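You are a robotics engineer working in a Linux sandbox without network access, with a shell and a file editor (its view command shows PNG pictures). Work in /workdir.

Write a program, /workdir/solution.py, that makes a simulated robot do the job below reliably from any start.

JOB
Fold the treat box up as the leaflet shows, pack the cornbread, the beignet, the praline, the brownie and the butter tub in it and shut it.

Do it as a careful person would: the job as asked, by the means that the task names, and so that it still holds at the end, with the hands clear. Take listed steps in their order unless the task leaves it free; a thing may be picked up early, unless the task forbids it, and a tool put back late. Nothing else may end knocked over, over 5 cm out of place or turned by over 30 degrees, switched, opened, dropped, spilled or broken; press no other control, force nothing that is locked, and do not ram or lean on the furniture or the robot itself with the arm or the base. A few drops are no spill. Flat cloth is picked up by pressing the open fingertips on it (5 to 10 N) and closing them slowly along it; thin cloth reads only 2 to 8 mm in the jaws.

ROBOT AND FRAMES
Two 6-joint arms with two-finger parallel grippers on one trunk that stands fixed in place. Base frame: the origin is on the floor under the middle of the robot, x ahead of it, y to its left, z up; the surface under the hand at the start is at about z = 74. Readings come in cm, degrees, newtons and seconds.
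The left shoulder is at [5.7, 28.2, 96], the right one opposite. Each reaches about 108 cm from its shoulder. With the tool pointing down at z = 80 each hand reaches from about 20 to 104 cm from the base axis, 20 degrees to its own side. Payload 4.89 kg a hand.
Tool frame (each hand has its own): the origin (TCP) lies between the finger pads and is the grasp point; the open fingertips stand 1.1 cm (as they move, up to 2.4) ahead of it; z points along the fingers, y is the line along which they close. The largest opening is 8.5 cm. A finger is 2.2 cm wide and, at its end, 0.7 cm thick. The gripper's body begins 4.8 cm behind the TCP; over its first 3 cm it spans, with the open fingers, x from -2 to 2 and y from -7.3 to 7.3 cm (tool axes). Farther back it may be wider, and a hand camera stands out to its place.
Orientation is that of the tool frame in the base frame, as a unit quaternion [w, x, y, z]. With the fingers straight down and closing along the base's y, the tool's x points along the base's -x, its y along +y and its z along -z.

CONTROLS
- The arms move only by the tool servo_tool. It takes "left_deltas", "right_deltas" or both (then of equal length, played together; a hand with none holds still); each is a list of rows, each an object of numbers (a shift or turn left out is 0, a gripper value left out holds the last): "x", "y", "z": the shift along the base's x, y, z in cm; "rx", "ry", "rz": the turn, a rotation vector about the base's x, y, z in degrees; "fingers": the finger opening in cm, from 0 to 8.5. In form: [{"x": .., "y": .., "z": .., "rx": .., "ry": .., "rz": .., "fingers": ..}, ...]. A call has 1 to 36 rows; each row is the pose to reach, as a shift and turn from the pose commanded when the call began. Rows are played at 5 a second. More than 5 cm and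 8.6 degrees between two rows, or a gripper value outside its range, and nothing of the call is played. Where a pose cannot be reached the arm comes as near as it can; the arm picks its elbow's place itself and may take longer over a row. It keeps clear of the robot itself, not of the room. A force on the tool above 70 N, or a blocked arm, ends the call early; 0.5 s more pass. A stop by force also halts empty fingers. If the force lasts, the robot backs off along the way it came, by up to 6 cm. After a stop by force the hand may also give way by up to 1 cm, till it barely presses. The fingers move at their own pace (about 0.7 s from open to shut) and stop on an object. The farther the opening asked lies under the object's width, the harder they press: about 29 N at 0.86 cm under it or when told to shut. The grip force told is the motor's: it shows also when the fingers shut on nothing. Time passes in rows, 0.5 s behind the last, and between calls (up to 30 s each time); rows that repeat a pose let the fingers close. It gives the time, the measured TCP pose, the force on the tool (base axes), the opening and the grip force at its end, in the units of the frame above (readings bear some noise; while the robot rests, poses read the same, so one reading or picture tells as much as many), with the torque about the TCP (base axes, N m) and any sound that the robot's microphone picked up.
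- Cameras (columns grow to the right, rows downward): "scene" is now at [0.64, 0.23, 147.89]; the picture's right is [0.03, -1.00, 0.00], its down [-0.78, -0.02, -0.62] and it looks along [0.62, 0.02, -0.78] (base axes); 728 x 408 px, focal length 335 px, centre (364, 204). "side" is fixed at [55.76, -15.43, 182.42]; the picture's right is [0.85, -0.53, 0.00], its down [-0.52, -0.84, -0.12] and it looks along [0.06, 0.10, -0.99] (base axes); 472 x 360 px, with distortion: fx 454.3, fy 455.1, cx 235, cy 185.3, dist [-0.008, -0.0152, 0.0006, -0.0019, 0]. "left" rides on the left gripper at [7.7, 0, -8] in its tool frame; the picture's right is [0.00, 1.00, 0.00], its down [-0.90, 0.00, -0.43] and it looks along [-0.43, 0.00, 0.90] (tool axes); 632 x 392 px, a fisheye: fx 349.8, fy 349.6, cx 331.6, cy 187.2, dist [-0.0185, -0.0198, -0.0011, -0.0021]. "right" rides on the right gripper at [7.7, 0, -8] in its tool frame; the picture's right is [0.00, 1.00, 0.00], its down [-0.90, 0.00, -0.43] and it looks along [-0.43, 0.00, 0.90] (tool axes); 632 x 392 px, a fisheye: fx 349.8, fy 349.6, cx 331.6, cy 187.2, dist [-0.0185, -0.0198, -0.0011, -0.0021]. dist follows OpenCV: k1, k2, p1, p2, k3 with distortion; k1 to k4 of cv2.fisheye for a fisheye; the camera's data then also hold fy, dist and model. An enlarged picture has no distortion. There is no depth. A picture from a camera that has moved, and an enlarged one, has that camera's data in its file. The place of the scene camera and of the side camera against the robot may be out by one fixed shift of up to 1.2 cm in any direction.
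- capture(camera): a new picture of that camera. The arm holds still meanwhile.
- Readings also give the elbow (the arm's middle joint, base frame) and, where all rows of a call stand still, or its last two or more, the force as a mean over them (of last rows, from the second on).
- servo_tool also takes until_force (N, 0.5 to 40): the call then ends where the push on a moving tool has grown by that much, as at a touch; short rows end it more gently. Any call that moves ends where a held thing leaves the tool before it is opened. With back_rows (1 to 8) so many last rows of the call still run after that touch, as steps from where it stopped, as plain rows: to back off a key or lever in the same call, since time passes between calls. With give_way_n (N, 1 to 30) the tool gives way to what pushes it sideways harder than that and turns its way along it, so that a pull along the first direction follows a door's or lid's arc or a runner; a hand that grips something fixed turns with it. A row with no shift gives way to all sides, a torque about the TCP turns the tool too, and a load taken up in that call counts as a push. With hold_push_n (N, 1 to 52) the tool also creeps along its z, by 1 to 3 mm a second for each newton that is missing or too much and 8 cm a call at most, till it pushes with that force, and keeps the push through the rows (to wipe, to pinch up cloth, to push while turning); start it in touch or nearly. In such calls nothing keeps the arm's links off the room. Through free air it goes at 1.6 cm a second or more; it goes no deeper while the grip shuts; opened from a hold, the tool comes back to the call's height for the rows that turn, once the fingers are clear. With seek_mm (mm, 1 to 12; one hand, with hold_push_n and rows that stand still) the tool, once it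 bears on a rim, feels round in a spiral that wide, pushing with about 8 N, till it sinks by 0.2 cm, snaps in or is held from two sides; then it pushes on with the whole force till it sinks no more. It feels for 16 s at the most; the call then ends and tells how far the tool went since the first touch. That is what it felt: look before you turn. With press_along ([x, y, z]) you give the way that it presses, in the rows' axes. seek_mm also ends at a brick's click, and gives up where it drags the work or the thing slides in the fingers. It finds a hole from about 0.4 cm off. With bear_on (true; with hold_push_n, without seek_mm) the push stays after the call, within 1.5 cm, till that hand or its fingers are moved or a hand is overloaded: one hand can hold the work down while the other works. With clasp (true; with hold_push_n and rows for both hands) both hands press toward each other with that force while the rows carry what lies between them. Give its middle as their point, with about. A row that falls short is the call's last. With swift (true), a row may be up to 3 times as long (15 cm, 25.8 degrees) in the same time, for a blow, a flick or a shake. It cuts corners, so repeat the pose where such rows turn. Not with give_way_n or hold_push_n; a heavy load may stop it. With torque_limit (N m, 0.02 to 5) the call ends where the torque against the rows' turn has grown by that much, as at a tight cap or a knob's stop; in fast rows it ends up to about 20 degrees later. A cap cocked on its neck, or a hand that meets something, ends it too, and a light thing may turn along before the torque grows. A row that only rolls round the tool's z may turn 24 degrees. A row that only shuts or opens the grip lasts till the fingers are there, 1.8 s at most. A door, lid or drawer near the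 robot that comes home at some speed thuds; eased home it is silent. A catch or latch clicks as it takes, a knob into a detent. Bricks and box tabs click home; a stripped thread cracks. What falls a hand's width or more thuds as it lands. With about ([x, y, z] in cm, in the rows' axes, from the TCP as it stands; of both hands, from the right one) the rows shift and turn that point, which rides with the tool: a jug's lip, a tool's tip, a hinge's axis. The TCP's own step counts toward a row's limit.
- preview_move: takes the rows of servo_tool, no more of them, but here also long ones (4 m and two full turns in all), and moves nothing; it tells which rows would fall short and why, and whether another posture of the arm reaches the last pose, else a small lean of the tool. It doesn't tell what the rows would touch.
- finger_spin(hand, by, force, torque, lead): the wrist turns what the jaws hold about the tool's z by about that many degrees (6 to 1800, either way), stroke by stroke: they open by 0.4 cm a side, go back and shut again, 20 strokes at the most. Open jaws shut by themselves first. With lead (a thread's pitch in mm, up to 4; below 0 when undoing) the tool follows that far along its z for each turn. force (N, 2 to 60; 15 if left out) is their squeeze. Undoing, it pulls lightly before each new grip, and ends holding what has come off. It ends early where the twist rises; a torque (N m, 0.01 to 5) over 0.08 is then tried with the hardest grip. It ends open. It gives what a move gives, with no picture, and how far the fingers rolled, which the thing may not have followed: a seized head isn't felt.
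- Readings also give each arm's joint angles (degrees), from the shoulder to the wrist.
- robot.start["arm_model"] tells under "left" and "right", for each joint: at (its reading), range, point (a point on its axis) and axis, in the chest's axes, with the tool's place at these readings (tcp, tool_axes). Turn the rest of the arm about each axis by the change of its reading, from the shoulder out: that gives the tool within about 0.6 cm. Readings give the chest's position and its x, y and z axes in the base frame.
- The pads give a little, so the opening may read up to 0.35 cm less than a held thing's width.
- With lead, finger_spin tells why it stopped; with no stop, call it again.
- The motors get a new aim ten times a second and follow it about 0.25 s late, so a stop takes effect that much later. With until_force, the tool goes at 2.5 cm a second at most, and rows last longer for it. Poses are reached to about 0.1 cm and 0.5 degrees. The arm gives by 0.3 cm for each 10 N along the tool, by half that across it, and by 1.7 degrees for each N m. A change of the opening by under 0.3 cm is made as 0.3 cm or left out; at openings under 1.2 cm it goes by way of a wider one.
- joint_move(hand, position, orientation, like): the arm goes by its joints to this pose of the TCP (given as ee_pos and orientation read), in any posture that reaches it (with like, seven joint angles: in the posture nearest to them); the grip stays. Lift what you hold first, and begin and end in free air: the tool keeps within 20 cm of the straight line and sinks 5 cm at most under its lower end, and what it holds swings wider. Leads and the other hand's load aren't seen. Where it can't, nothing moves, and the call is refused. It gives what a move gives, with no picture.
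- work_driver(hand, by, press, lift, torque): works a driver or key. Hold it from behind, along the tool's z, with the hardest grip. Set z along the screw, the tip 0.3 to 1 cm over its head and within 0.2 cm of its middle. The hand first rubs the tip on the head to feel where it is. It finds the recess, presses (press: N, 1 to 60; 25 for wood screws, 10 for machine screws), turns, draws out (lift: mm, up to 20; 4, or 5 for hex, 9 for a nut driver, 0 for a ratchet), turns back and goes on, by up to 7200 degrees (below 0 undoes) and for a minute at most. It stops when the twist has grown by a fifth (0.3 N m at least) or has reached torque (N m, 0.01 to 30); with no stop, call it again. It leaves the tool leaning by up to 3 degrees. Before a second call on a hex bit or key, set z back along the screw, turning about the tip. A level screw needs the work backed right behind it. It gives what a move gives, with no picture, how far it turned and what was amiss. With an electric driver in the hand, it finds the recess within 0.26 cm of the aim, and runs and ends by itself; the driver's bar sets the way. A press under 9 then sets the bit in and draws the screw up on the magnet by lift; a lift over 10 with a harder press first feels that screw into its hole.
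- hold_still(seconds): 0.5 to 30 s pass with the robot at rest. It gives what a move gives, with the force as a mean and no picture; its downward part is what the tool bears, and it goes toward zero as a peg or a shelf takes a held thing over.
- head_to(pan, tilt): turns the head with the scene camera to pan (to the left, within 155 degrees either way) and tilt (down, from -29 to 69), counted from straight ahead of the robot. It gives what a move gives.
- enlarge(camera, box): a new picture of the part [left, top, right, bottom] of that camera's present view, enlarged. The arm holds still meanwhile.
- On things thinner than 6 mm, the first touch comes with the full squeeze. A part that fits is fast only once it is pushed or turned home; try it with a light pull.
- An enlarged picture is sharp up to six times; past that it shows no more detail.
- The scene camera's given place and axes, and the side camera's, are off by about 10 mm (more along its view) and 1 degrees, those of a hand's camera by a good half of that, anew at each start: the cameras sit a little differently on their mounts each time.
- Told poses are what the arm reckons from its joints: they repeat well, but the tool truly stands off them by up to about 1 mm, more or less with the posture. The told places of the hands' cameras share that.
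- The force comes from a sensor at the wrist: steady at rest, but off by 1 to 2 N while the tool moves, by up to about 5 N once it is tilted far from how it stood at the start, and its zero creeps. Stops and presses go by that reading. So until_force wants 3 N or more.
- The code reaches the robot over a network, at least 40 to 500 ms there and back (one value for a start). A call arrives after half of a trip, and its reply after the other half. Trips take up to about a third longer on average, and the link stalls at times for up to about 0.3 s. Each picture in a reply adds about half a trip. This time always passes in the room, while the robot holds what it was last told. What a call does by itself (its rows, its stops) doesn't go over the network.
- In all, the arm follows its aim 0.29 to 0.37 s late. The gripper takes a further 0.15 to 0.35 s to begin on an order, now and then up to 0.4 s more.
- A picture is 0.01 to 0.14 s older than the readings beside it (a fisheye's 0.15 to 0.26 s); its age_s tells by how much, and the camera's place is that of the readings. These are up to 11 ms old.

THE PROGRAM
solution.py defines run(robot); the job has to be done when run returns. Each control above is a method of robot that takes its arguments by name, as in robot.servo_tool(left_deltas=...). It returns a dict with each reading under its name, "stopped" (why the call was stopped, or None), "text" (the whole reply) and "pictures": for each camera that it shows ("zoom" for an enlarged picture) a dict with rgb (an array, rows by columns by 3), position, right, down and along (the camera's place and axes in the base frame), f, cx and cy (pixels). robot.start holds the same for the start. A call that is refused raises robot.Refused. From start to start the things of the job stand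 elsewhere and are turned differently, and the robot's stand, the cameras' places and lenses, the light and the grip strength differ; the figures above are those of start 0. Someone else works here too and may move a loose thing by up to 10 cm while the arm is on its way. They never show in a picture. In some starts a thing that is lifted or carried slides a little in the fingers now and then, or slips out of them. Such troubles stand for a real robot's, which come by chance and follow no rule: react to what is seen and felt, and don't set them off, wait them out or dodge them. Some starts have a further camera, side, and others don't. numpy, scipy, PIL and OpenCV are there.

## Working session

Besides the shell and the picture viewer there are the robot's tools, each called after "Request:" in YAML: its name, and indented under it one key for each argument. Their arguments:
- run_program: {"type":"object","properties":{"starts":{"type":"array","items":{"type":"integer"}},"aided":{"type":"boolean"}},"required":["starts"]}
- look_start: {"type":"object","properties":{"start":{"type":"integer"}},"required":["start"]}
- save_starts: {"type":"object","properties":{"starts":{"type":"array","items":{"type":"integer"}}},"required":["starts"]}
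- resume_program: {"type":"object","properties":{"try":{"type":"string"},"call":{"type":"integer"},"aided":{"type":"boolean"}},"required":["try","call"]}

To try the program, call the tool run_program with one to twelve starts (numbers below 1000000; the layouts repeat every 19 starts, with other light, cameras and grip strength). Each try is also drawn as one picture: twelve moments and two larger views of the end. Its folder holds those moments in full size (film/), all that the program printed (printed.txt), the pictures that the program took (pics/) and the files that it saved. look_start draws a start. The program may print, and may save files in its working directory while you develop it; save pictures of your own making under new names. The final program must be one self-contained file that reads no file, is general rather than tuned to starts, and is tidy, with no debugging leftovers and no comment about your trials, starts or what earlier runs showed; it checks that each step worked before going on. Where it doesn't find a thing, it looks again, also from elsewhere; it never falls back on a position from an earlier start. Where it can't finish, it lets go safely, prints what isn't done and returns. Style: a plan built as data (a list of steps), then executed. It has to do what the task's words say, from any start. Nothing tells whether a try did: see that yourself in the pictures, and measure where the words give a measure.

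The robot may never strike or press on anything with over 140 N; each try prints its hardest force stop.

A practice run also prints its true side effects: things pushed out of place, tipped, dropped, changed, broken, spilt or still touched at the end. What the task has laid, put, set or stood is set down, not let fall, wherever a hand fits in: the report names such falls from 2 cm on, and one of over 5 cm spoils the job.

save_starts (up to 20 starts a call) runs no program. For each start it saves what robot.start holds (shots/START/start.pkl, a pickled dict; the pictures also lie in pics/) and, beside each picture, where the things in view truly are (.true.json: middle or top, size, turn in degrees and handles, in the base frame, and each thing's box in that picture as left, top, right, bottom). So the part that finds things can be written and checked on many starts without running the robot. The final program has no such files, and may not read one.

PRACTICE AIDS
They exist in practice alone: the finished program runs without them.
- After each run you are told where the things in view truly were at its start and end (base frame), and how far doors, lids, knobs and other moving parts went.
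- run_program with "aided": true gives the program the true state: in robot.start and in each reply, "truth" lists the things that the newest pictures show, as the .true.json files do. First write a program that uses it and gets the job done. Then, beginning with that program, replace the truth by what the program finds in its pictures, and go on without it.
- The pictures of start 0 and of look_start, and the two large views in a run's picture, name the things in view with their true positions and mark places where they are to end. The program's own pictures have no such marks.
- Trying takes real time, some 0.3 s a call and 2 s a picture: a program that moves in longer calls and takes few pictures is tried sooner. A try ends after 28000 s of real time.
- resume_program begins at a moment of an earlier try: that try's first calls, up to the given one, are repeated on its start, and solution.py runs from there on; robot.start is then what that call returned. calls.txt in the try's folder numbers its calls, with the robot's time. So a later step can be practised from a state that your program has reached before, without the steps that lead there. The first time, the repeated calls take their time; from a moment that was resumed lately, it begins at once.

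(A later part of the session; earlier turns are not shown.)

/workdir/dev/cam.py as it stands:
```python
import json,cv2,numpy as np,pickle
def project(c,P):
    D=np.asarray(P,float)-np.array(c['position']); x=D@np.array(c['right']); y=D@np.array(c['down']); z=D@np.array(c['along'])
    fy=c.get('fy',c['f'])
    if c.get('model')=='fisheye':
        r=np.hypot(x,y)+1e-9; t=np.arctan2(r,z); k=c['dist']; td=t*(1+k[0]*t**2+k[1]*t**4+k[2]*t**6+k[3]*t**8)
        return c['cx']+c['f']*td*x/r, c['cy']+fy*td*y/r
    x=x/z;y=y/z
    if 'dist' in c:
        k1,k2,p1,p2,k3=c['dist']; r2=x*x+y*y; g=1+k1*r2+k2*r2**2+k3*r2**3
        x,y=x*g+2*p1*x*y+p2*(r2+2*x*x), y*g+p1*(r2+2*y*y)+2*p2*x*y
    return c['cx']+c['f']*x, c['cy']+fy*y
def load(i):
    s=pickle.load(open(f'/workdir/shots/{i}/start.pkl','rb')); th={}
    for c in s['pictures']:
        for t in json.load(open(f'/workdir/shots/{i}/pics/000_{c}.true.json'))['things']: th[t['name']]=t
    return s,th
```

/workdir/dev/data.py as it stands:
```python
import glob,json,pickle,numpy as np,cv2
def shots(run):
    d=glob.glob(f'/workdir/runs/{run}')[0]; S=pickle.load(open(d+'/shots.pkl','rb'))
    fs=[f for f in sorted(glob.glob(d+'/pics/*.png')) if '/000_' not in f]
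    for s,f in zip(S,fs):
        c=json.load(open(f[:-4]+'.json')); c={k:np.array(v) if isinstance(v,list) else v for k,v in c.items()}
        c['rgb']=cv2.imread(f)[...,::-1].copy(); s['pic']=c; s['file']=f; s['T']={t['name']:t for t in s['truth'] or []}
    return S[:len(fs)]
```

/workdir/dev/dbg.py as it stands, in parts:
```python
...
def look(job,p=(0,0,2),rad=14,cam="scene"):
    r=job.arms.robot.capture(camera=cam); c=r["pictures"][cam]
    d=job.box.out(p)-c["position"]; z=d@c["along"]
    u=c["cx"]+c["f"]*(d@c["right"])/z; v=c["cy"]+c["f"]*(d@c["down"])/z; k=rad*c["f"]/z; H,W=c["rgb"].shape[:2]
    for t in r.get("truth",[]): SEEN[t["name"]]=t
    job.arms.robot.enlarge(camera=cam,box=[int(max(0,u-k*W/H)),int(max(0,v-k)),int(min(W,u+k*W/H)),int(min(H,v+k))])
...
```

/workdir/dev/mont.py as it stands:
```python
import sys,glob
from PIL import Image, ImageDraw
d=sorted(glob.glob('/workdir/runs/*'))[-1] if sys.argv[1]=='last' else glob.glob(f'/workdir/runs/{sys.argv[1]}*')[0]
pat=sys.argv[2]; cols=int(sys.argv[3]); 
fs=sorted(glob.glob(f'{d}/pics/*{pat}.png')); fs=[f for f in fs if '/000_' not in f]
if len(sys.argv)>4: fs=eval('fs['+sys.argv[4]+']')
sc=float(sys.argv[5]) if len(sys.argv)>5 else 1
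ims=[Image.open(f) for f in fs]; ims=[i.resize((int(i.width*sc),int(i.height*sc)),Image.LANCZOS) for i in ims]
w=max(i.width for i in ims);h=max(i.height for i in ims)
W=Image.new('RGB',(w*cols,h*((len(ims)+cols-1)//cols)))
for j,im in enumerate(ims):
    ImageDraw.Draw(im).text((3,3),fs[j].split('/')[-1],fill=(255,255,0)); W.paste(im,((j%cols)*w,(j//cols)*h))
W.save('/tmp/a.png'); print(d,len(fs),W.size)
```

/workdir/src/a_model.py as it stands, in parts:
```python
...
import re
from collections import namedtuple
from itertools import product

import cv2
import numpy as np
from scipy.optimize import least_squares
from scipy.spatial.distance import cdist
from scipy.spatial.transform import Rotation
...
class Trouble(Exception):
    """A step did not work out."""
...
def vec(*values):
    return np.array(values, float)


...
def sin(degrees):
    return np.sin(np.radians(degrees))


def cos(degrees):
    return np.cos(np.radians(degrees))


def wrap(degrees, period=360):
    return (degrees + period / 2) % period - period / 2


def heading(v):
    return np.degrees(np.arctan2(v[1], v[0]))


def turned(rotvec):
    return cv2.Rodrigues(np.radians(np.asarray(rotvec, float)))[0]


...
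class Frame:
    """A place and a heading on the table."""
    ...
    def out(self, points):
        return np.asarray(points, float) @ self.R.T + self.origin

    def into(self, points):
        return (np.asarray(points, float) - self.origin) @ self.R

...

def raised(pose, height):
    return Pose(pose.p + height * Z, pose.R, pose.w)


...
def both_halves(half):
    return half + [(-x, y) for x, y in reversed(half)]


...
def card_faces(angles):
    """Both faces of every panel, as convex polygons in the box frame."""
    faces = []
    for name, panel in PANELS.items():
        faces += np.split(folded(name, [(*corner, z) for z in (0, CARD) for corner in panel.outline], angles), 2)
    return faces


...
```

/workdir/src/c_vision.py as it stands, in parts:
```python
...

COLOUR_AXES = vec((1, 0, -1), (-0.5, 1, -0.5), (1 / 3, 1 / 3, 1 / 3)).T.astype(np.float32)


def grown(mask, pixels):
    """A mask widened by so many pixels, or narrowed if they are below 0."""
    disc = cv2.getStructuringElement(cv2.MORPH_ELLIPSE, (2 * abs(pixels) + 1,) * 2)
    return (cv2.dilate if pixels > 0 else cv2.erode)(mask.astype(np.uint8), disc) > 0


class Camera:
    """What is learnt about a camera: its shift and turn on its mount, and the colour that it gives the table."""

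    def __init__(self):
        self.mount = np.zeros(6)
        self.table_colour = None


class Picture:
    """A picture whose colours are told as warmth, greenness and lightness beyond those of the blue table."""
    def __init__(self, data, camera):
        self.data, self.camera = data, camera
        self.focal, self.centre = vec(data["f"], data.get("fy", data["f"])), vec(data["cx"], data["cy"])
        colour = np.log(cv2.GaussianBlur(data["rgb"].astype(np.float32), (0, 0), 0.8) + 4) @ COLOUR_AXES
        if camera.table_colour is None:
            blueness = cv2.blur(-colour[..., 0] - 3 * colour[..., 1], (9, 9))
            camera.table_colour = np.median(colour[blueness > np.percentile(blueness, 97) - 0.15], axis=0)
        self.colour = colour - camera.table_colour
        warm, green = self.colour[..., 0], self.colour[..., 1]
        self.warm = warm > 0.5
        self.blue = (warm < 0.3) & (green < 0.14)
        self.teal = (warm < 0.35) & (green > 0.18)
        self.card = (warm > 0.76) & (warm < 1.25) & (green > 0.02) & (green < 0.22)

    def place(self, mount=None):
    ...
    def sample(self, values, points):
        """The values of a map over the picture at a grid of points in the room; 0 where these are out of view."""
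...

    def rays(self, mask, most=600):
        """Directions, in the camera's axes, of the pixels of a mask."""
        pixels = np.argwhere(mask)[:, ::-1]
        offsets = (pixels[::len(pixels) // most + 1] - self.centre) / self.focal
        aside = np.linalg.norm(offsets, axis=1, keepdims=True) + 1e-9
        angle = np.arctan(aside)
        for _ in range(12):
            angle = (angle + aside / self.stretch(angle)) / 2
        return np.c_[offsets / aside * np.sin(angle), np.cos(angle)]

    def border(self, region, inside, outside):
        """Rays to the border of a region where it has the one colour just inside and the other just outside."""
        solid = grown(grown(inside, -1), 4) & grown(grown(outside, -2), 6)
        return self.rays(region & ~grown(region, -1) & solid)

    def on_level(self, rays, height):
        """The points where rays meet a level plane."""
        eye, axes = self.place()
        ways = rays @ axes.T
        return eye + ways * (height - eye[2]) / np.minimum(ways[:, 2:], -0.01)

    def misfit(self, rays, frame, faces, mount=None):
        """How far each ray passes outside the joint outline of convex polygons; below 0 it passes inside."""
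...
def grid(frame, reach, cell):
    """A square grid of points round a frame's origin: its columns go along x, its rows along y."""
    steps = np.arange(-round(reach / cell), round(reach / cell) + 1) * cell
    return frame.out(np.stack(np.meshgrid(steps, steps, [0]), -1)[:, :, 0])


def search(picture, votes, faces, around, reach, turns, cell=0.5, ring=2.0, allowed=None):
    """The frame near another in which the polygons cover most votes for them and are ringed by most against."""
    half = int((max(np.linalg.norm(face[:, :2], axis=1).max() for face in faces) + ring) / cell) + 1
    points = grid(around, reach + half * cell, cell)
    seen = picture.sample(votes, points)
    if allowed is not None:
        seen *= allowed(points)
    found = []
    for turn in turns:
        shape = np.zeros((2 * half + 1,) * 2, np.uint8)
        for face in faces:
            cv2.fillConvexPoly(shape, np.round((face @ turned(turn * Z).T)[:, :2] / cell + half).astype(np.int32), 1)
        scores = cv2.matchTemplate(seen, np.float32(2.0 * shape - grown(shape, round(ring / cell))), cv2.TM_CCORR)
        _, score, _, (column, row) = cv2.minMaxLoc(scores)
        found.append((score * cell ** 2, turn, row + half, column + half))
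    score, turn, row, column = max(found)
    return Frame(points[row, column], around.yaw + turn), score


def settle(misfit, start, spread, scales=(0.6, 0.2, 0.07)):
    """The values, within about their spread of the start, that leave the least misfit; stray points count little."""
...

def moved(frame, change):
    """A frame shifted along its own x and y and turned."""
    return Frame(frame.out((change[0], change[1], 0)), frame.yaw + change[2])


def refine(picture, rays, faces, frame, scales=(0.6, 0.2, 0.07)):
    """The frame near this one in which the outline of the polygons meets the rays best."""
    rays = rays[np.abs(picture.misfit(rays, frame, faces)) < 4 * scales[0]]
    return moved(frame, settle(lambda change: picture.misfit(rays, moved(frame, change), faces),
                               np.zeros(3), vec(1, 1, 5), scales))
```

View /workdir/start0/pics/000_scene.png

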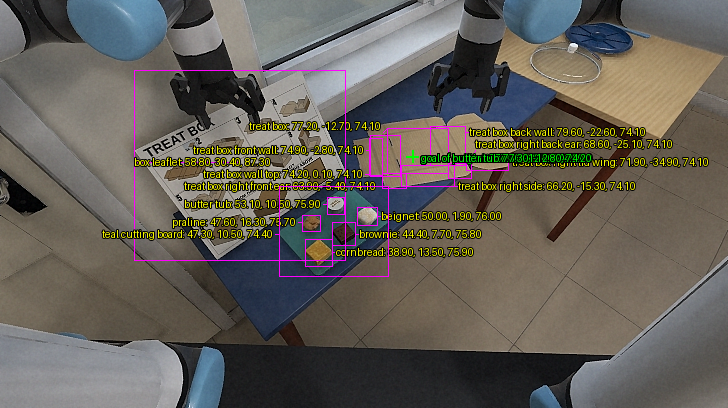

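```bash
cd /workdir; ls runs | head -70 | tr '\n' ' '; ls runs/001*/pics runs/002*/pics 2>/dev/null | head -40; python3 - <<'E'
import pickle,numpy as np
L=pickle.load(open('dev/layouts.pkl','rb'))
exec(open('src/a_model.py').read())
np.set_printoptions(precision=1,suppress=True)
for i in range(19):
    T=Frame(*L[i]['table']);B=Frame(*L[i]['box']);D=Frame(*L[i]['board'])
    print(i,'table',T.origin[:2],round(T.yaw),'box',T.into(B.origin)[:2],round(wrap(B.yaw-T.yaw)),B.origin[:2],'board',T.into(D.origin)[:2],round(wrap(D.yaw-T.yaw)))
E
```

```text
002_start0 003_start9 004_start9 005_start9 006_start9 007_start3 008_start5 009_start5 010_start5 011_start5 012_start9 013_start9 014_start5 015_start24 015_start5 016_start5 017_start5 018_start5 019_start5 020_start5 021_start5 022_start5 023_start5 024_start5 025_start5 026_start5 027_start5 028_start5 029_start5 030_start5 031_start5 032_start5 033_start5 034_start5 035_start5 036_start5 037_start5 038_start5 039_start5 040_start5 041_start5 042_start5 043_start12 043_start13 043_start3 043_start4 044_start12 044_start4 044_start5 045_start5 046_start0 046_start12 046_start14 046_start15 046_start2 046_start3 046_start5 046_start8 047_start0 047_start12 047_start14 047_start2 047_start5 047_start8 runs/002_start0/pics:
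000_left.json
000_left.png
000_right.json
000_right.png
000_scene.json
000_scene.png
000_side.json
000_side.png
001_zoom.json
001_zoom.png
002_zoom.json
002_zoom.png
003_zoom.json
003_zoom.png
004_zoom.json
004_zoom.png
005_zoom.json
005_zoom.png
006_zoom.json
006_zoom.png
007_zoom.json
007_zoom.png
008_zoom.json
008_zoom.png
009_zoom.json
009_zoom.png
010_zoom.json
010_zoom.png
0 table [36.2  7.8] 45 box [ 14.5 -43.5] -32 [ 77.2 -12.7] board [ 9.8 -5.9] -1
1 table [20.8 20.5] 2 box [ 15.6 -41.1] 26 [ 37.8 -20. ] board [10. -9.] 2
2 table [19.9 10.5] 0 box [ 11.6 -40.8] 3 [ 31.5 -30.3] board [11.  -4.9] 2
3 table [19.9 20.5] 0 box [ 19.4 -42.2] -5 [ 39.3 -21.7] board [11.4 -3.3] -4
4 table [24.6 13.8] 1 box [ 20.9 -40.3] -12 [ 46.2 -26.1] board [10.2 -2.7] -1
5 table [49.9 20.5] 0 box [ 19.  -43.6] -2 [ 68.9 -23.1] board [11.1 -7.1] 0
6 table [25.6 16.4] -1 box [ 13.  -41.5] 19 [ 37.9 -25.4] board [10.8 -2.8] 3
7 table [24.9 15.5] 0 box [ 21.3 -40.5] -17 [ 46.2 -25. ] board [10.8 -1.9] 2
8 table [19.9 25.5] 0 box [ 15.8 -41.1] 15 [ 35.7 -15.6] board [11.2 -0.6] -177
9 table [30. 24.] 0 box [ 20.1 -41.3] -15 [ 50.1 -17.3] board [6.6 0.4] -1
10 table [19.9 15.5] 0 box [ 18.1 -44.8] -22 [ 38.  -29.3] board [10.7 -8. ] -2
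11 table [19.6 19.4] 1 box [ 19.7 -41.3] 10 [ 40.  -21.5] board [11.2 -7.9] 0
12 table [19.8 22.4] -2 box [ 20.6 -45.3] -2 [ 38.8 -23.6] board [11.1 -8.2] 4
13 table [26.1 16.4] 0 box [ 16.8 -40.6] -8 [ 42.9 -24.2] board [10.   3.3] 0
14 table [24.9 25.5] 0 box [ 15.5 -43.3] -29 [ 40.4 -17.8] board [11.6 -7.8] -2
15 table [19.9 20.5] 0 box [ 20.7 -44.5] 27 [ 40.6 -24. ] board [12.4 -6. ] 0
16 table [19.9 20.5] 0 box [ 22.4 -42.2] -23 [ 42.3 -21.7] board [10.6 -6.7] 3
17 table [25.  24.6] -1 box [ 17.3 -46.1] -4 [ 41.5 -21.8] board [11.3 -1.7] 2
18 table [20.9 21.9] -1 box [ 20.  -44.4] -25 [ 40.1 -22.9] board [10.4 -9.3] 3
```

```bash
cd /workdir; ls /tmp/*.png | head -30; ls runs/003_start9/pics runs/007_start3/pics | tr '\n' ' '; cat dev/e2.py | head -20; cat dev/rect.py
```

```text
/tmp/a.png
/tmp/b.png
/tmp/m0.png
/tmp/m1.png
runs/003_start9/pics: 000_left.json 000_left.png 000_right.json 000_right.png 000_scene.json 000_scene.png 000_side.json 000_side.png 001_zoom.json 001_zoom.png 002_zoom.json 002_zoom.png 003_zoom.json 003_zoom.png 004_zoom.json 004_zoom.png  runs/007_start3/pics: 000_left.json 000_left.png 000_right.json 000_right.png 000_scene.json 000_scene.png 000_side.json 000_side.png 010_side.json 010_side.png 011_zoom.json 011_zoom.png 023_zoom.json 023_zoom.png def run(robot):
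    b=Bot(robot); b.o=np.array([69.1,-23.1,74.]); b.B=rot(Z,-2)
    RR=lean(180,15)
    b.go(right=b.T((-15,-2,7),DOWN),quiet=True)
    def P(a,r=4.2): 
        "leading lower edge of the fingertip on the outer face"
        a=np.radians(a); p=np.array((-8.6-r*np.cos(a)-0.1*np.sin(a),-3,0.1+r*np.sin(a)-0.1*np.cos(a)))
        return b.T(p,RR,0,off=(-1.1,0,0))
    b.go(right=[b.T((-16,-3,4),RR),P(25)],quiet=True)
    a0=25
    for a1,hold in ((90,0),(90,20),(110,0),(130,0),(150,0),(165,0),(175,0),(175,20)):
        b.go(right=[P(a) for a in np.linspace(a0,a1,12)],hold=3,quiet=True); a=ang(b,"right side"); f=b.force("right")
        if hold: b.still(hold); print(f,b.force("right"))
        a0=a1*0.5-12
        b.go(right=[P(a) for a in np.linspace(a1,a0,8)],hold=2,quiet=True); print("   ",a1,"held",a,"free",ang(b,"right side"),f-b.force("right"))
    b.still(20); b.angles()
    b.zoom("scene",(-8,0,2),14)
import json,cv2,numpy as np,glob
d='runs/005_start9/pics/'
fs=sorted(glob.glob(d+'*zoom.png'))[:3]
a=np.radians(-15.3); o=np.array([50.1,-17.3,74.2]); B=np.array([[np.cos(a),-np.sin(a),0],[np.sin(a),np.cos(a),0],[0,0,1]])
S=30
ys,xs=np.meshgrid(21-np.arange(55*S)/S,16-np.arange(32*S)/S)
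P=np.stack([xs,ys,0*xs],-1)@B.T+o
out=np.zeros(xs.shape+(3,),np.uint8)
for f in fs:
    c=json.load(open(f[:-3]+'json')); im=cv2.imread(f)
    D=P-np.array(c['position']); z=D@c['along']
    u=(c['cx']+c['f']*(D@c['right'])/z).astype('f4'); v=(c['cy']+c['f']*(D@c['down'])/z).astype('f4')
    w=cv2.remap(im,u,v,cv2.INTER_CUBIC); m=(u>2)&(v>2)&(u<im.shape[1]-2)&(v<im.shape[0]-2)
    out[m]=w[m]
for y in range(-32,22,2):
    cv2.putText(out,str(y),((21-y)*S-8,12),0,0.4,(0,255,255)); cv2.line(out,((21-y)*S,14),((21-y)*S,25),(0,255,255))
for x in range(-14,16,2):
    cv2.putText(out,str(x),(0,(16-x)*S),0,0.4,(0,255,255));cv2.line(out,(20,(16-x)*S),(32,(16-x)*S),(0,255,255))
cv2.imwrite('/tmp/a.png',out)
```

```bash
cd /workdir; python3 dev/mont.py 002 zoom 4 0:10 0.45
```

```text
/workdir/runs/002_start0 10 (1308, 852)
```

View /tmp/a.png

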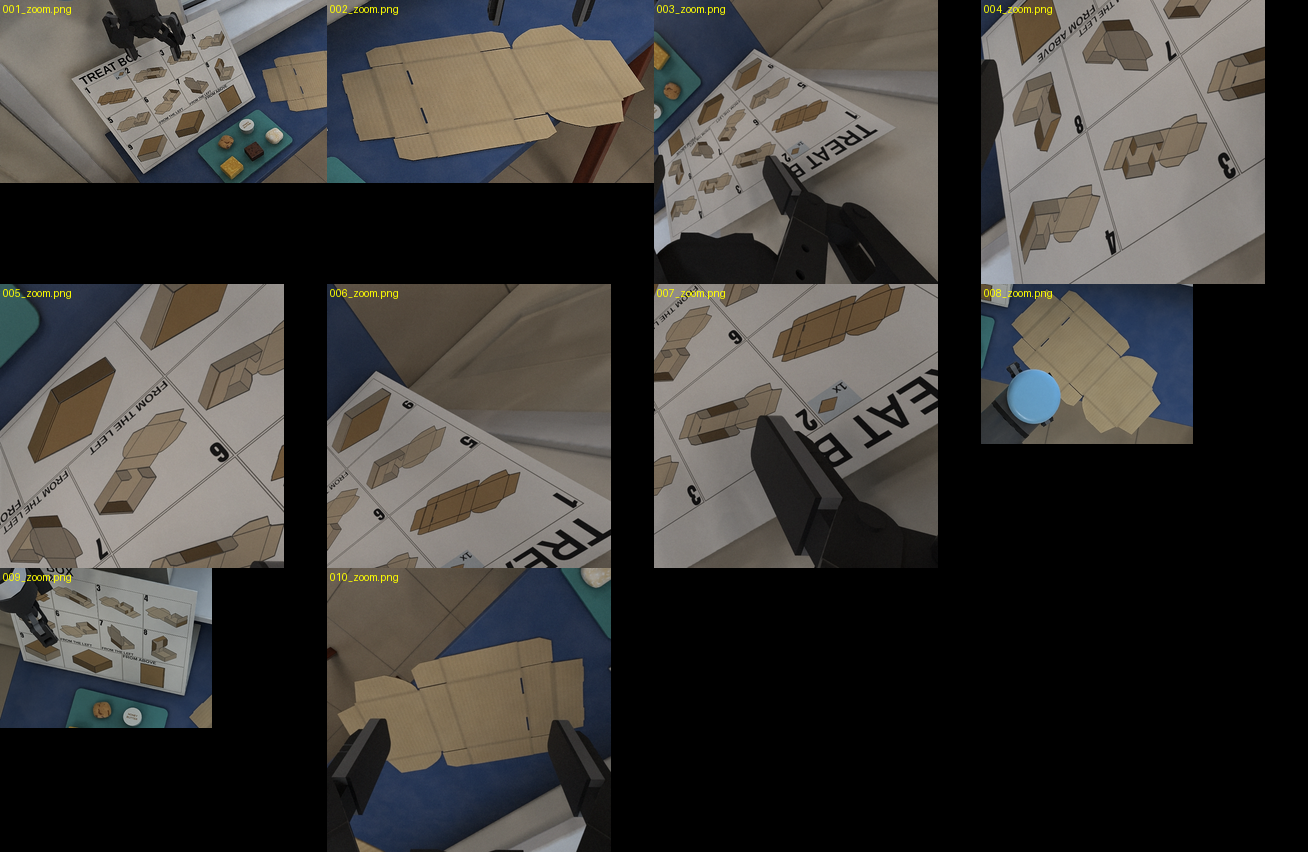

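```bash
cd /workdir; cat > /tmp/t5.py <<'E'
import sys,pickle,time; sys.path.insert(0,'dev')
for f in ('a_model','b_arms','c_vision'): exec(open(f'src/{f}.py').read())
from data import *
from cam import load
np.set_printoptions(precision=2,suppress=True,linewidth=200)
print({(round(th['treat box']['centre'][2],1),)+tuple(tuple(th[n]['size']) for n in ("cornbread","beignet","praline","brownie","butter tub") if n in th) for i in range(19) for th in [load(i)[1]]})
M=pickle.load(open('/tmp/mounts.pkl','rb'))
SZ={"cornbread":(4.6,2.3),"beignet":(4.6,2.4),"praline":(4.2,1.8),"brownie":(4.2,2.1),"butter tub":(4.5,2.3)}
def slices(h,n,*w):
    a=np.arange(24)*15.0; ring=np.c_[cos(a),sin(a)]; ring/=np.linalg.norm(ring,n,axis=1,keepdims=True)
    return [np.c_[ring*np.interp(f,(0,.5,1),w)/2,np.full(24,h*f)] for f in np.linspace(0,1,7)]
D={n:[] for n in SZ}
for st in (0,2,5,8,12,14):
    S=shots(f'047_start{st}'); cam=Camera(); cam.mount,cam.table_colour=M[st]['left']
    for s in S[9:]:
        P=Picture(s['pic'],cam); solid=(P.colour[...,0]>0.35)
        P.rays.__func__.__defaults__=(3000,); r=P.border(solid,solid,P.teal|P.blue)
        for n in SZ:
            if s['tag'] in (n,'board'):
                t=s['T'][n]; F=Frame((*t['centre'][:2],74.8),t['yaw']); f=slices(SZ[n][1],4,*[SZ[n][0]]*3)
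                k=np.abs(P.misfit(r,F,f))<0.8; D[n].append((P,r[k][::2],F,s['tag']=='board',st))
for n in SZ:
    p=vec(4,*[SZ[n][0]]*3); h=SZ[n][1]
    for it in range(3):
        f=slices(h,*p); Fs=[refine(P,r,f,F,(0.2,0.07)) for P,r,F,_,_ in D[n]]
        p=least_squares(lambda p:np.concatenate([P.misfit(r,G,slices(h,*p)) for (P,r,*_),G in zip(D[n],Fs)]),p,loss='cauchy',f_scale=.07,bounds=([1.9,2,2,2],[30,6,6,6]),max_nfev=8).x
    f=slices(h,*p); m=np.concatenate([P.misfit(r,G,f) for (P,r,*_),G in zip(D[n],Fs)])
    E=np.array([[*(G.origin-F.origin)[:2],wrap(G.yaw-F.yaw)] for (P,r,F,*_),G in zip(D[n],Fs)]); b=np.array([x[3] for x in D[n]])
    print(n,p,'mad',np.median(np.abs(m)).round(3),'board',E[b].mean(0),E[b].std(0),'hover',E[~b].mean(0),E[~b].std(0),np.abs(E[~b]).max(0))
import cv2
S=shots('047_start14'); cv2.imwrite('/tmp/a.png',np.vstack([np.hstack([cv2.resize(S[i]['pic']['rgb'][...,::-1],None,fx=.6,fy=.6) for i in row]) for row in ((9,11,13),(15,17,19))]))
E
OMP_NUM_THREADS=1 python3 /tmp/t5.py
```

```text
{(74.1, (4.6, 4.6, 2.3), (4.7, 4.5, 2.4), (4.3, 4.1, 1.8), (4.2, 4.2, 2.1), (4.5, 4.5, 2.3))}
cornbread [30.    4.56  4.81  4.57] mad 0.022 board [ 0.08 -0.02 -0.25] [0.12 0.05 0.33] hover [ 0.02 -0.03 -0.27] [0.07 0.11 0.36] [0.12 0.17 0.98]
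beignet [4.01 4.47 4.84 3.04] mad 0.041 board [-0.04  0.02 -2.7 ] [0.1  0.07 0.96] hover [0.18 0.04 3.48] [0.14 0.12 2.22] [0.4  0.28 9.78]
praline [3.52 4.1  4.41 4.09] mad 0.05 board [-0.02 -0.05 -0.54] [0.12 0.12 1.26] hover [0.12 0.09 0.28] [0.27 0.14 7.15] [ 0.55  0.39 15.6 ]
brownie [30.    3.96  4.26  4.12] mad 0.017 board [ 0.03  0.01 -0.05] [0.07 0.06 0.41] hover [ 0.01 -0.04 -0.56] [0.07 0.09 0.46] [0.11 0.16 1.08]
butter tub [1.9  4.56 5.   4.07] mad 0.04 board [ 0.12 -0.15  0.7 ] [0.16 0.23 1.15] hover [0.36 0.03 0.25] [0.07 0.14 4.76] [0.45 0.27 9.41]
```

View /tmp/a.png

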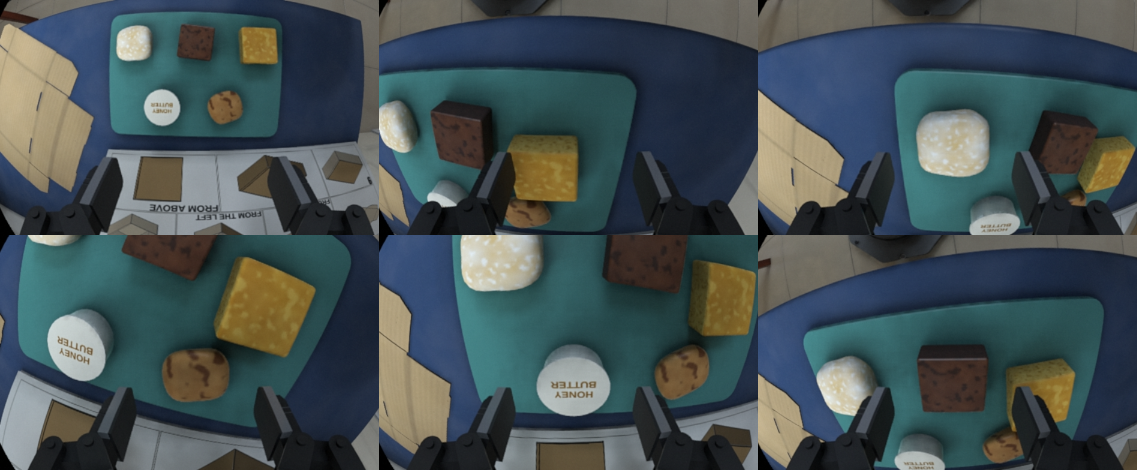

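```bash
cd /workdir; sed -i 's/^    for it in range(3):/    for it in range(1):/; s/        f=slices(h,\*p); Fs=\[refine(P,r,f,F,(0.2,0.07)) for P,r,F,_,_ in D\[n\]\]/        Fs=[F for P,r,F,_,_ in D[n]]/; s/max_nfev=8/max_nfev=25/; s/^    f=slices(h,\*p); m=/    f=slices(h,*p); Fs=[refine(P,r,f,F,(0.2,0.07)) for P,r,F,_,_ in D[n]]; m=/' /tmp/t5.py; OMP_NUM_THREADS=1 python3 /tmp/t5.py; python3 - <<'E'
import sys; sys.path.insert(0,'/workdir/dev')
from data import *
S=shots('047_start14')
for s in S[9:]: print(s['tag'],[ (n[:4],t['centre'][:2],t['yaw']) for n,t in s['T'].items() if n==s['tag']], s['poses']['left'][0].round(1))
E
```

```text
{(74.1, (4.6, 4.6, 2.3), (4.7, 4.5, 2.4), (4.3, 4.1, 1.8), (4.2, 4.2, 2.1), (4.5, 4.5, 2.3))}
cornbread [22.55  4.61  5.09  4.52] mad 0.022 board [ 0.02 -0.02 -0.23] [0.07 0.06 0.17] hover [ 0.03 -0.01 -0.67] [0.07 0.13 0.4 ] [0.11 0.24 1.25]
beignet [3.63 3.92 4.8  3.72] mad 0.034 board [-0.03  0.08  0.13] [0.09 0.09 0.44] hover [0.02 0.01 1.99] [0.09 0.08 2.49] [0.13 0.12 4.82]
praline [2.91 3.47 4.38 3.  ] mad 0.034 board [ 0.03  0.01 -1.94] [0.05 0.09 1.85] hover [0.07 0.04 1.9 ] [0.07 0.1  2.6 ] [0.18 0.24 5.42]
brownie [30.    3.93  4.33  4.  ] mad 0.022 board [-0.    0.   -0.06] [0.06 0.05 0.45] hover [ 0.02 -0.02 -0.58] [0.06 0.08 0.36] [0.12 0.15 1.17]
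butter tub [2.05 3.84 3.   4.65] mad 0.02 board [ 0.   -0.02  0.26] [0.06 0.13 1.23] hover [ 0.01 -0.03  0.08] [0.07 0.1  1.17] [0.14 0.22 2.97]
board [] [42.  17.7 93. ]
cornbread [('corn', [32.8, 25.8], -88.0)] [32.8 25.8 85.5]
cornbread [('corn', [35.1, 23.8], -89.0)] [32.8 25.8 79.8]
beignet [('beig', [32.3, 9.8], -89.0)] [32.3  9.8 85.5]
beignet [('beig', [32.3, 9.8], -89.0)] [32.3  9.8 79.8]
praline [('pral', [40.9, 21.5], -72.0)] [40.9 21.4 85.5]
praline [('pral', [40.9, 21.5], -72.0)] [40.9 21.4 79.8]
butter tub [('butt', [40.6, 13.6], -92.0)] [40.6 13.6 85.4]
butter tub [('butt', [40.6, 13.6], -92.0)] [40.6 13.6 79.8]
brownie [('brow', [32.5, 17.8], -98.0)] [32.5 17.8 85.4]
brownie [('brow', [32.5, 17.8], -98.0)] [32.5 17.8 79.7]
```

```bash
cd /workdir; python3 - <<'E'
s=open('src/a_model.py').read()
s=s.replace("from collections import namedtuple\n","from collections import namedtuple\nfrom copy import copy\n")
s=s.replace("from scipy.optimize import least_squares\n","from scipy.optimize import least_squares, linear_sum_assignment\n")
s=s.replace('''def raised(pose, height):''','''def moved(frame, change):
    """A frame shifted along its own x and y and turned."""
    return Frame(frame.out((change[0], change[1], 0)), frame.yaw + change[2])


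def raised(pose, height):''')
s+='''

# ---------------------------------------------------------------- the foods and the room

# The widths are those at the bottom, the middle and the top. The look is warmth, greenness, lightness and mottle.
# The slot is x and y in the box and the heading along which the fingers close there.
Food = namedtuple("Food", "width height squareness widths look slot")
FOODS = {
    "cornbread": Food(4.6, 2.3, 30, (4.6, 4.6, 4.6), (1.61, 0.30, 0.47, 0.07), (3.2, -4.2, 0)),
    "beignet": Food(4.7, 2.4, 3.6, (3.9, 4.8, 3.7), (0.75, 0.08, 1.0, 0.06), (-3.2, -4.2, 0)),
    "praline": Food(4.3, 1.8, 2.9, (3.5, 4.4, 3.0), (1.35, 0.12, 0.38, 0.15), (-4.75, 1.85, 90)),
    "brownie": Food(4.2, 2.1, 30, (4.15, 4.2, 4.15), (1.06, -0.04, -0.15, 0.1), (4.75, 1.85, 90)),
    "butter tub": Food(4.5, 2.3, 2, (3.85, 4.2, 4.6), (0.63, 0.06, 1.0, 0.18), (0, 1.85, 90)),
}


def food_faces(food):
    """Level slices through a food."""
    ring = np.c_[cos(np.arange(0, 360, 15)), sin(np.arange(0, 360, 15))]
    ring /= 2 * np.linalg.norm(ring, food.squareness, axis=1, keepdims=True)
    return [np.c_[ring * np.interp(f, (0, 0.5, 1), food.widths), np.full(len(ring), f * food.height)]
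            for f in np.linspace(0, 1, 7)]


# The table's frame has x inward from its front edge and y = 0 at the middle of the leaflet that leans behind it.
TABLE_HEIGHT = 74
TABLE_TOP = [vec((0, -96, 0), (0, 23, 0), (22.4, 23, 0), (22.4, -96, 0)),
             vec((22.4, -96, 0), (22.4, -22, 0), (42, -24, 0), (42, -96, 0))]
FLOOR_AND_LEAFLET = [vec((0, -130, 0), (0, 60, 0), (-10, 60, 0), (-10, -130, 0)),
                     vec((22.4, -21.2, 0), (22.4, 21.2, 0), (39, 21.2, 26.5), (39, -21.2, 26.5))]
BOARD_HEIGHT = 0.8
BOARD = [vec(*((x, y, BOARD_HEIGHT) for x, y in both_halves([(8.5, -12), (8.5, 12)])))]
'''
open('src/a_model.py','w').write(s)

s=open('src/c_vision.py').read()
s=s.replace('''def moved(frame, change):
    """A frame shifted along its own x and y and turned."""
    return Frame(frame.out((change[0], change[1], 0)), frame.yaw + change[2])


''','')
s=s.replace('''    half = int((max(np.linalg.norm(face[:, :2], axis=1).max() for face in faces) + ring) / cell) + 1
    points = grid(around, reach + half * cell, cell)
''','''    eye = around.into(picture.place()[0])

    def shadow(face, turn):
        rays = face @ turned(turn * Z).T - eye
        return (eye - rays * eye[2] / rays[:, 2:])[:, :2]

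    half = int((max(np.abs(shadow(face, turn)).max() for face in faces for turn in turns) + ring) / cell) + 1
    points = grid(around, reach + half * cell, cell)
''')
s=s.replace("np.round((face @ turned(turn * Z).T)[:, :2] / cell + half)","np.round(shadow(face, turn) / cell + half)")
s=s.replace('''        self.teal = (warm < 0.35) & (green > 0.18)
''','''        self.teal = (warm < 0.35) & (green > 0.18)
        self.solid = (warm > 0.35) & (self.colour[..., 2] > -0.9)
''')
s=s.replace("def border(self, region, inside, outside):","def border(self, region, inside, outside, most=600):").replace("return self.rays(region & ~grown(region, -1) & solid)","return self.rays(region & ~grown(region, -1) & solid, most)").replace("def rays(self, mask, most=600):","def rays(self, mask, most):")
s+='''

def find_table(picture):
    table, score = search(picture, picture.blue | picture.teal, TABLE_TOP, Frame((35, 15, TABLE_HEIGHT), 0), 45,
                          range(-60, 61, 3), cell=1, ring=5)
    if score < 1000:
        raise Trouble("the table is not in view")
    warmth = picture.colour[..., 0]
    rays = picture.border(warmth > 0.3, warmth > 0.35, picture.blue)
    table = refine(picture, rays, FLOOR_AND_LEAFLET, table, (1.0, 0.4))
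    table = min((moved(table, (0, along, 0)) for along in range(-20, 21)),
                key=lambda frame: np.minimum(np.abs(picture.misfit(rays, frame, FLOOR_AND_LEAFLET)), 1.5).sum())
    return refine(picture, rays, FLOOR_AND_LEAFLET, table, (0.6, 0.4))


def find_board(picture, table):
    board, score = search(picture, picture.teal * 1.0 - picture.blue, BOARD, moved(table, (12, 0, 0)), 25,
                          range(-90, 90, 4), cell=0.8)
    if score < 100:
        raise Trouble("the cutting board is not in view")
    return refine(picture, picture.border(picture.colour[..., 1] > 0.16, picture.teal, picture.blue), BOARD, board)


def find_box(picture, table, angles):
    """Roughly where the box lies on the table, with its creases at these angles."""
    faces = card_faces(angles)
    box, score = search(picture, picture.card * 1.0 - picture.blue, faces, moved(table, (20, -40, 0)), 30,
                        range(-180, 180, 4), cell=0.8, allowed=lambda points: np.abs(table.into(points)[..., 0] - 21) < 21)
    if score < 150:
        raise Trouble("the box is not in view")
    return refine(picture, picture.border(picture.warm, picture.card, picture.blue), faces, box)


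class Outline:
    """The card's border against the table in some pictures, near where the box is thought to be."""

    def __init__(self, pictures, table, box, angles):
        self.views = []
        for picture in pictures:
            rays = picture.border(picture.warm, picture.card, picture.blue)
            on_table = np.abs(table.into(picture.on_level(rays, TABLE_HEIGHT))[:, 0] - 20) < 18.8
            self.views.append((picture, rays[on_table & (picture.misfit(rays, box, card_faces(angles)) < 7)]))

    def misfit(self, box, angles, mounts=None):
        faces = card_faces(angles)
        return np.concatenate([picture.misfit(rays, box, faces, mounts and mounts[picture.camera])
                               for picture, rays in self.views])

    def match(self, box, angles, within=0.25):
        """The share of the border that such a box explains."""
        misfit = np.abs(self.misfit(box, angles))
        return np.sum(misfit < within) / max(np.sum(misfit < 4), 60)

    def calibrate(self, box):
        """Fits the flat blank and, with it, how each camera sits on its mount."""
        cameras = list({picture.camera: None for picture, _ in self.views})

        def mounts(values):
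            return dict(zip(cameras, values[3:].reshape(-1, 6)))

        values = settle(lambda values: self.misfit(moved(box, values), {}, mounts(values)), np.zeros(3 + 6 * len(cameras)),
                        np.concatenate([(1, 1, 2)] + [camera.doubt for camera in cameras]), (1.0, 0.3, 0.07))
        for camera, mount in mounts(values).items():
            camera.mount = mount
        return moved(box, values)

    def fit(self, box, angles, unsure):
        """The box's place and angles. An unsure crease is tried at all angles; where none shows, it is as thought."""
        def place(scales):
            return moved(box, settle(lambda change: self.misfit(moved(box, change), angles), np.zeros(3), vec(1, 1, 3), scales))

        def cost(name, angle):
            return np.minimum(np.abs(self.misfit(box, {**angles, name: angle})), 0.6).sum() + 0.12 * abs(angle - angles[name])

        angles = {**dict.fromkeys(unsure, 0), **angles}
        box = place((1.0, 0.3))
        for name in unsure:
            angles[name] = min([angles[name], *range(-36 if "ear" in name else 0, 130, 4)], key=lambda angle: cost(name, angle))
        values = settle(lambda values: self.misfit(moved(box, values), dict(zip(angles, values[3:]))),
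                        vec(0, 0, 0, *angles.values()), vec(1, 1, 3, *[0.5] * len(angles)), (0.3, 0.08))
        return moved(box, values), dict(zip(angles, values[3:]))


def fit_food(picture, food, around, reach):
    """Where a food lies near a place, and the share of its outline that is seen there."""
    faces = food_faces(food)
    unlike = np.linalg.norm((picture.colour - food.look[:3]) / (0.45, 0.14, 0.9), axis=-1)
    votes = picture.solid * np.exp(-unlike ** 2 / 2) - 0.6 * (picture.teal | picture.blue)
    place, _ = search(picture, votes, faces, around, reach, range(-45, 45, 9), cell=0.2, ring=0.8)
    rays = picture.border(picture.colour[..., 0] > 0.35, picture.solid, picture.teal | picture.blue, 3000)
    place = refine(picture, rays, faces, place, (0.2, 0.07))
    seen = place.into(picture.on_level(rays[np.abs(picture.misfit(rays, place, faces)) < 0.25], place.origin[2] + 1))
    return place, len({heading(point) // 10 for point in seen}) / 36


def find_foods(picture, names, around, allowed):
    """Where on the table these foods lie: lumps of their size are told apart by their looks."""
    cell = 0.3
    points = grid(Frame(around.out(1.8 * Z), around.yaw), 30, cell)
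    apart = np.linalg.norm(grid(Frame((0, 0, 0), 0), 3.3, cell), axis=-1)
    seen = picture.sample(picture.solid * 1.0 - (picture.teal | picture.blue), points)
    scores = cv2.filter2D(seen, -1, (2.0 * (apart < 2.1) - (apart < 3.2)) * cell ** 2) * allowed(points)
    lumps, looks = [], []
    while scores.max() > 14 and len(lumps) < 10:
        lumps.append(points[np.unravel_index(scores.argmax(), scores.shape)])
        scores[np.linalg.norm(points - lumps[-1], axis=-1) < 3.6] = 0
        colours = picture.sample(picture.colour, grid(Frame(lumps[-1], 0), 1.2, 0.1)).reshape(-1, 3)
        looks.append(np.r_[np.median(colours, axis=0), np.ptp(np.percentile(colours[:, 2], (10, 90))) / 2])
    unlike = cdist(np.reshape(looks, (-1, 4)) / LOOK_SPREAD, [FOODS[name].look / LOOK_SPREAD for name in names])
    return {names[j]: lumps[i] for i, j in zip(*linear_sum_assignment(unlike ** 2)) if unlike[i, j] < 4}
'''
s=s.replace('''    def __init__(self):
        self.mount = np.zeros(6)
''','''    def __init__(self, shift_doubt, turn_doubt):
        self.doubt = np.repeat([shift_doubt, turn_doubt], 3)
        self.mount = np.zeros(6)
''')
s=s.replace('''.T.astype(np.float32)
''','''.T.astype(np.float32)
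LOOK_SPREAD = vec(0.15, 0.06, 0.25, 0.07)
''',1)
open('src/c_vision.py','w').write(s)
E
cat > /tmp/t6.py <<'E'
import sys,pickle,time; sys.path.insert(0,'dev')
for f in ('a_model','b_arms','c_vision'): exec(open(f'src/{f}.py').read())
from data import *
from cam import load
np.set_printoptions(precision=2,suppress=True,linewidth=200)
M=pickle.load(open('/tmp/mounts.pkl','rb')); L=pickle.load(open('dev/layouts.pkl','rb'))
def d(F,G,per=360): return f"{G.into(F.origin)[:2]}{wrap(F.yaw-G.yaw,per):.0f}"
_s=search; SC=[]
def search(*a,**k): r=_s(*a,**k); SC.append(round(r[1])); return r
if 1:
  for i in range(19):
    s,th=load(i); t=time.time(); P=Picture(s['pictures']['scene'],Camera(1,1)); SC.clear()
    T=find_table(P); print(i,d(T,Frame(*L[i]['table'])),d(find_board(P,T),Frame(*L[i]['board']),180),d(find_box(P,T,{}),Frame(*L[i]['box'])),SC,round(time.time()-t,1))
_c=cdist
def cdist(a,b): r=_c(a,b); print('   ',(np.array(a)*LOOK_SPREAD)[:, 3],r.min(1)); return r
for st in (0,2,5,8,12,14):
    S=shots(f'047_start{st}'); cam=Camera(1,1); cam.mount,cam.table_colour=M[st]['left']; T=Frame(*L[st]['table'])
    s=S[9]; P=Picture(s['pic'],cam); t=time.time()
    F=find_foods(P,list(FOODS),Frame(*L[st]['board']),lambda p:(np.abs(T.into(p)[...,0]-11)<11))
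    tr=lambda s,n:Frame((*s['T'][n]['centre'][:2],74.8),s['T'][n]['yaw'])
    G={n:fit_food(P,FOODS[n],Frame((*p[:2],74.8),0),1) for n,p in F.items()}
    print(st,[f"{n[:4]} {d(g,tr(s,n),90)} {k:.2f}" for n,(g,k) in G.items()],round(time.time()-t,1)); o=[]
    for s in S[11::2]:
        n=s['tag']; g,k=fit_food(Picture(s['pic'],cam),FOODS[n],G[n][0],2); o.append(f"{n[:4]} {d(g,tr(s,n),90)} {k:.2f}")
    print('  ',o)
E
OMP_NUM_THREADS=1 python3 /tmp/t6.py
```

```text
0 [-0.22 -2.88]0 [ 1.66 -2.99]0 [ 4.39 -2.26]0 [1968, 406, 1257] 0.4
1 [0.04 0.11]-2 [ 1.17 -0.12]1 [ 0.61 -1.69]0 [2059, 408, 1337] 0.4
2 [-0.82  0.54]2 [-0.8   1.39]0 [-0.01  1.26]1 [2297, 407, 1094] 0.4
3 [-0.11 -1.33]0 [ 0.19 -0.46]-1 [ 0.6  -0.44]-1 [1979, 412, 1403] 0.4
4 [0.22 1.07]-1 [0.31 0.65]-0 [0.89 0.77]0 [1738, 396, 1340] 0.4
5 [ 0.72 -0.46]-0 [ 2.08 -0.49]-0 [ 2.49 -1.14]-0 [2198, 357, 1382] 0.4
6 [-0.55  0.52]-0 [0.52 0.62]-1 [0.39 0.65]-1 [1840, 418, 1323] 0.4
7 [ 0.61 -1.2 ]0 [ 1.17 -0.73]0 [ 2.18 -2.43]-0 [1885, 409, 1310] 0.4
8 [-0.35  0.2 ]-0 [ 0.3  -0.52]0 [ 0.15 -0.58]0 [2231, 378, 1418] 0.4
9 [-5.66  2.5 ]-0 [-0.13  0.32]1 [ 0.5  -0.82]-0 [2448, 382, 1403] 0.4
10 [-0.62 -1.14]-0 [-0.36 -1.27]-0 [ 0.35 -1.44]-0 [2054, 423, 1209] 0.4
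11 [-0.05 -0.56]-1 [-0.02 -1.07]1 [ 0.18 -0.98]1 [2007, 417, 1436] 0.4
12 [ 0.83 -1.59]2 [ 0.88 -0.76]0 [ 1.21 -0.43]0 [1931, 396, 1328] 0.4
13 [-0.38  0.74]-1 [1.1  1.01]-0 [0.99 1.1 ]-1 [2277, 403, 1441] 0.4
14 [-0.87  0.98]-0 [-0.4   1.12]1 [-0.58  0.95]-1 [2507, 392, 1291] 0.4
15 [-0.54  1.86]1 [-0.05  2.01]1 [1.64 1.42]1 [2237, 369, 1402] 0.4
16 [-0.07  1.1 ]-0 [-0.02  1.17]0 [0.   0.51]0 [2276, 387, 1429] 0.4
17 [-2.09 -1.32]0 [-1.63 -0.7 ]-1 [-1.63 -2.06]-0 [2303, 398, 1417] 0.4
18 [-0.62  0.58]-0 [0.52 0.83]-1 [0.27 0.76]-1 [2112, 421, 1376] 0.4
    [0.16 0.18 0.08 0.07] [0.77 0.75 0.58 0.6 ]
0 ['pral [0.09 0.01]-1 1.00', 'butt [0.1  0.06]-8 1.00', 'brow [0.05 0.1 ]-0 1.00', 'beig [-0.07  0.03]1 1.00'] 0.2Traceback (most recent call last):
  File "/tmp/t6.py", line 24, in <module>
    n=s['tag']; g,k=fit_food(Picture(s['pic'],cam),FOODS[n],G[n][0],2); o.append(f"{n[:4]} {d(g,tr(s,n),90)} {k:.2f}")
                                                            ~^^^
KeyError: 'cornbread'
```

```bash
cd /workdir; python3 - <<'E'
import sys,pickle; sys.path.insert(0,'dev')
for f in ('a_model','b_arms','c_vision'): exec(open(f'src/{f}.py').read())
from data import *
M=pickle.load(open('/tmp/mounts.pkl','rb')); IM=[]
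for st in (0,2,5,8,12,14):
    S=shots(f'047_start{st}'); cam=Camera(1,1); cam.mount,cam.table_colour=M[st]['left']; P=Picture(S[9]['pic'],cam)
    im=np.dstack([P.blue*255,P.teal*255,P.solid*255]).astype('u1'); IM.append(cv2.resize(np.hstack([P.data['rgb'][...,::-1],im]),None,fx=.5,fy=.5))
cv2.imwrite('/tmp/a.png',np.vstack([np.hstack(IM[k:k+2]) for k in (0,2,4)]))
E
```

```text
(no output)
```

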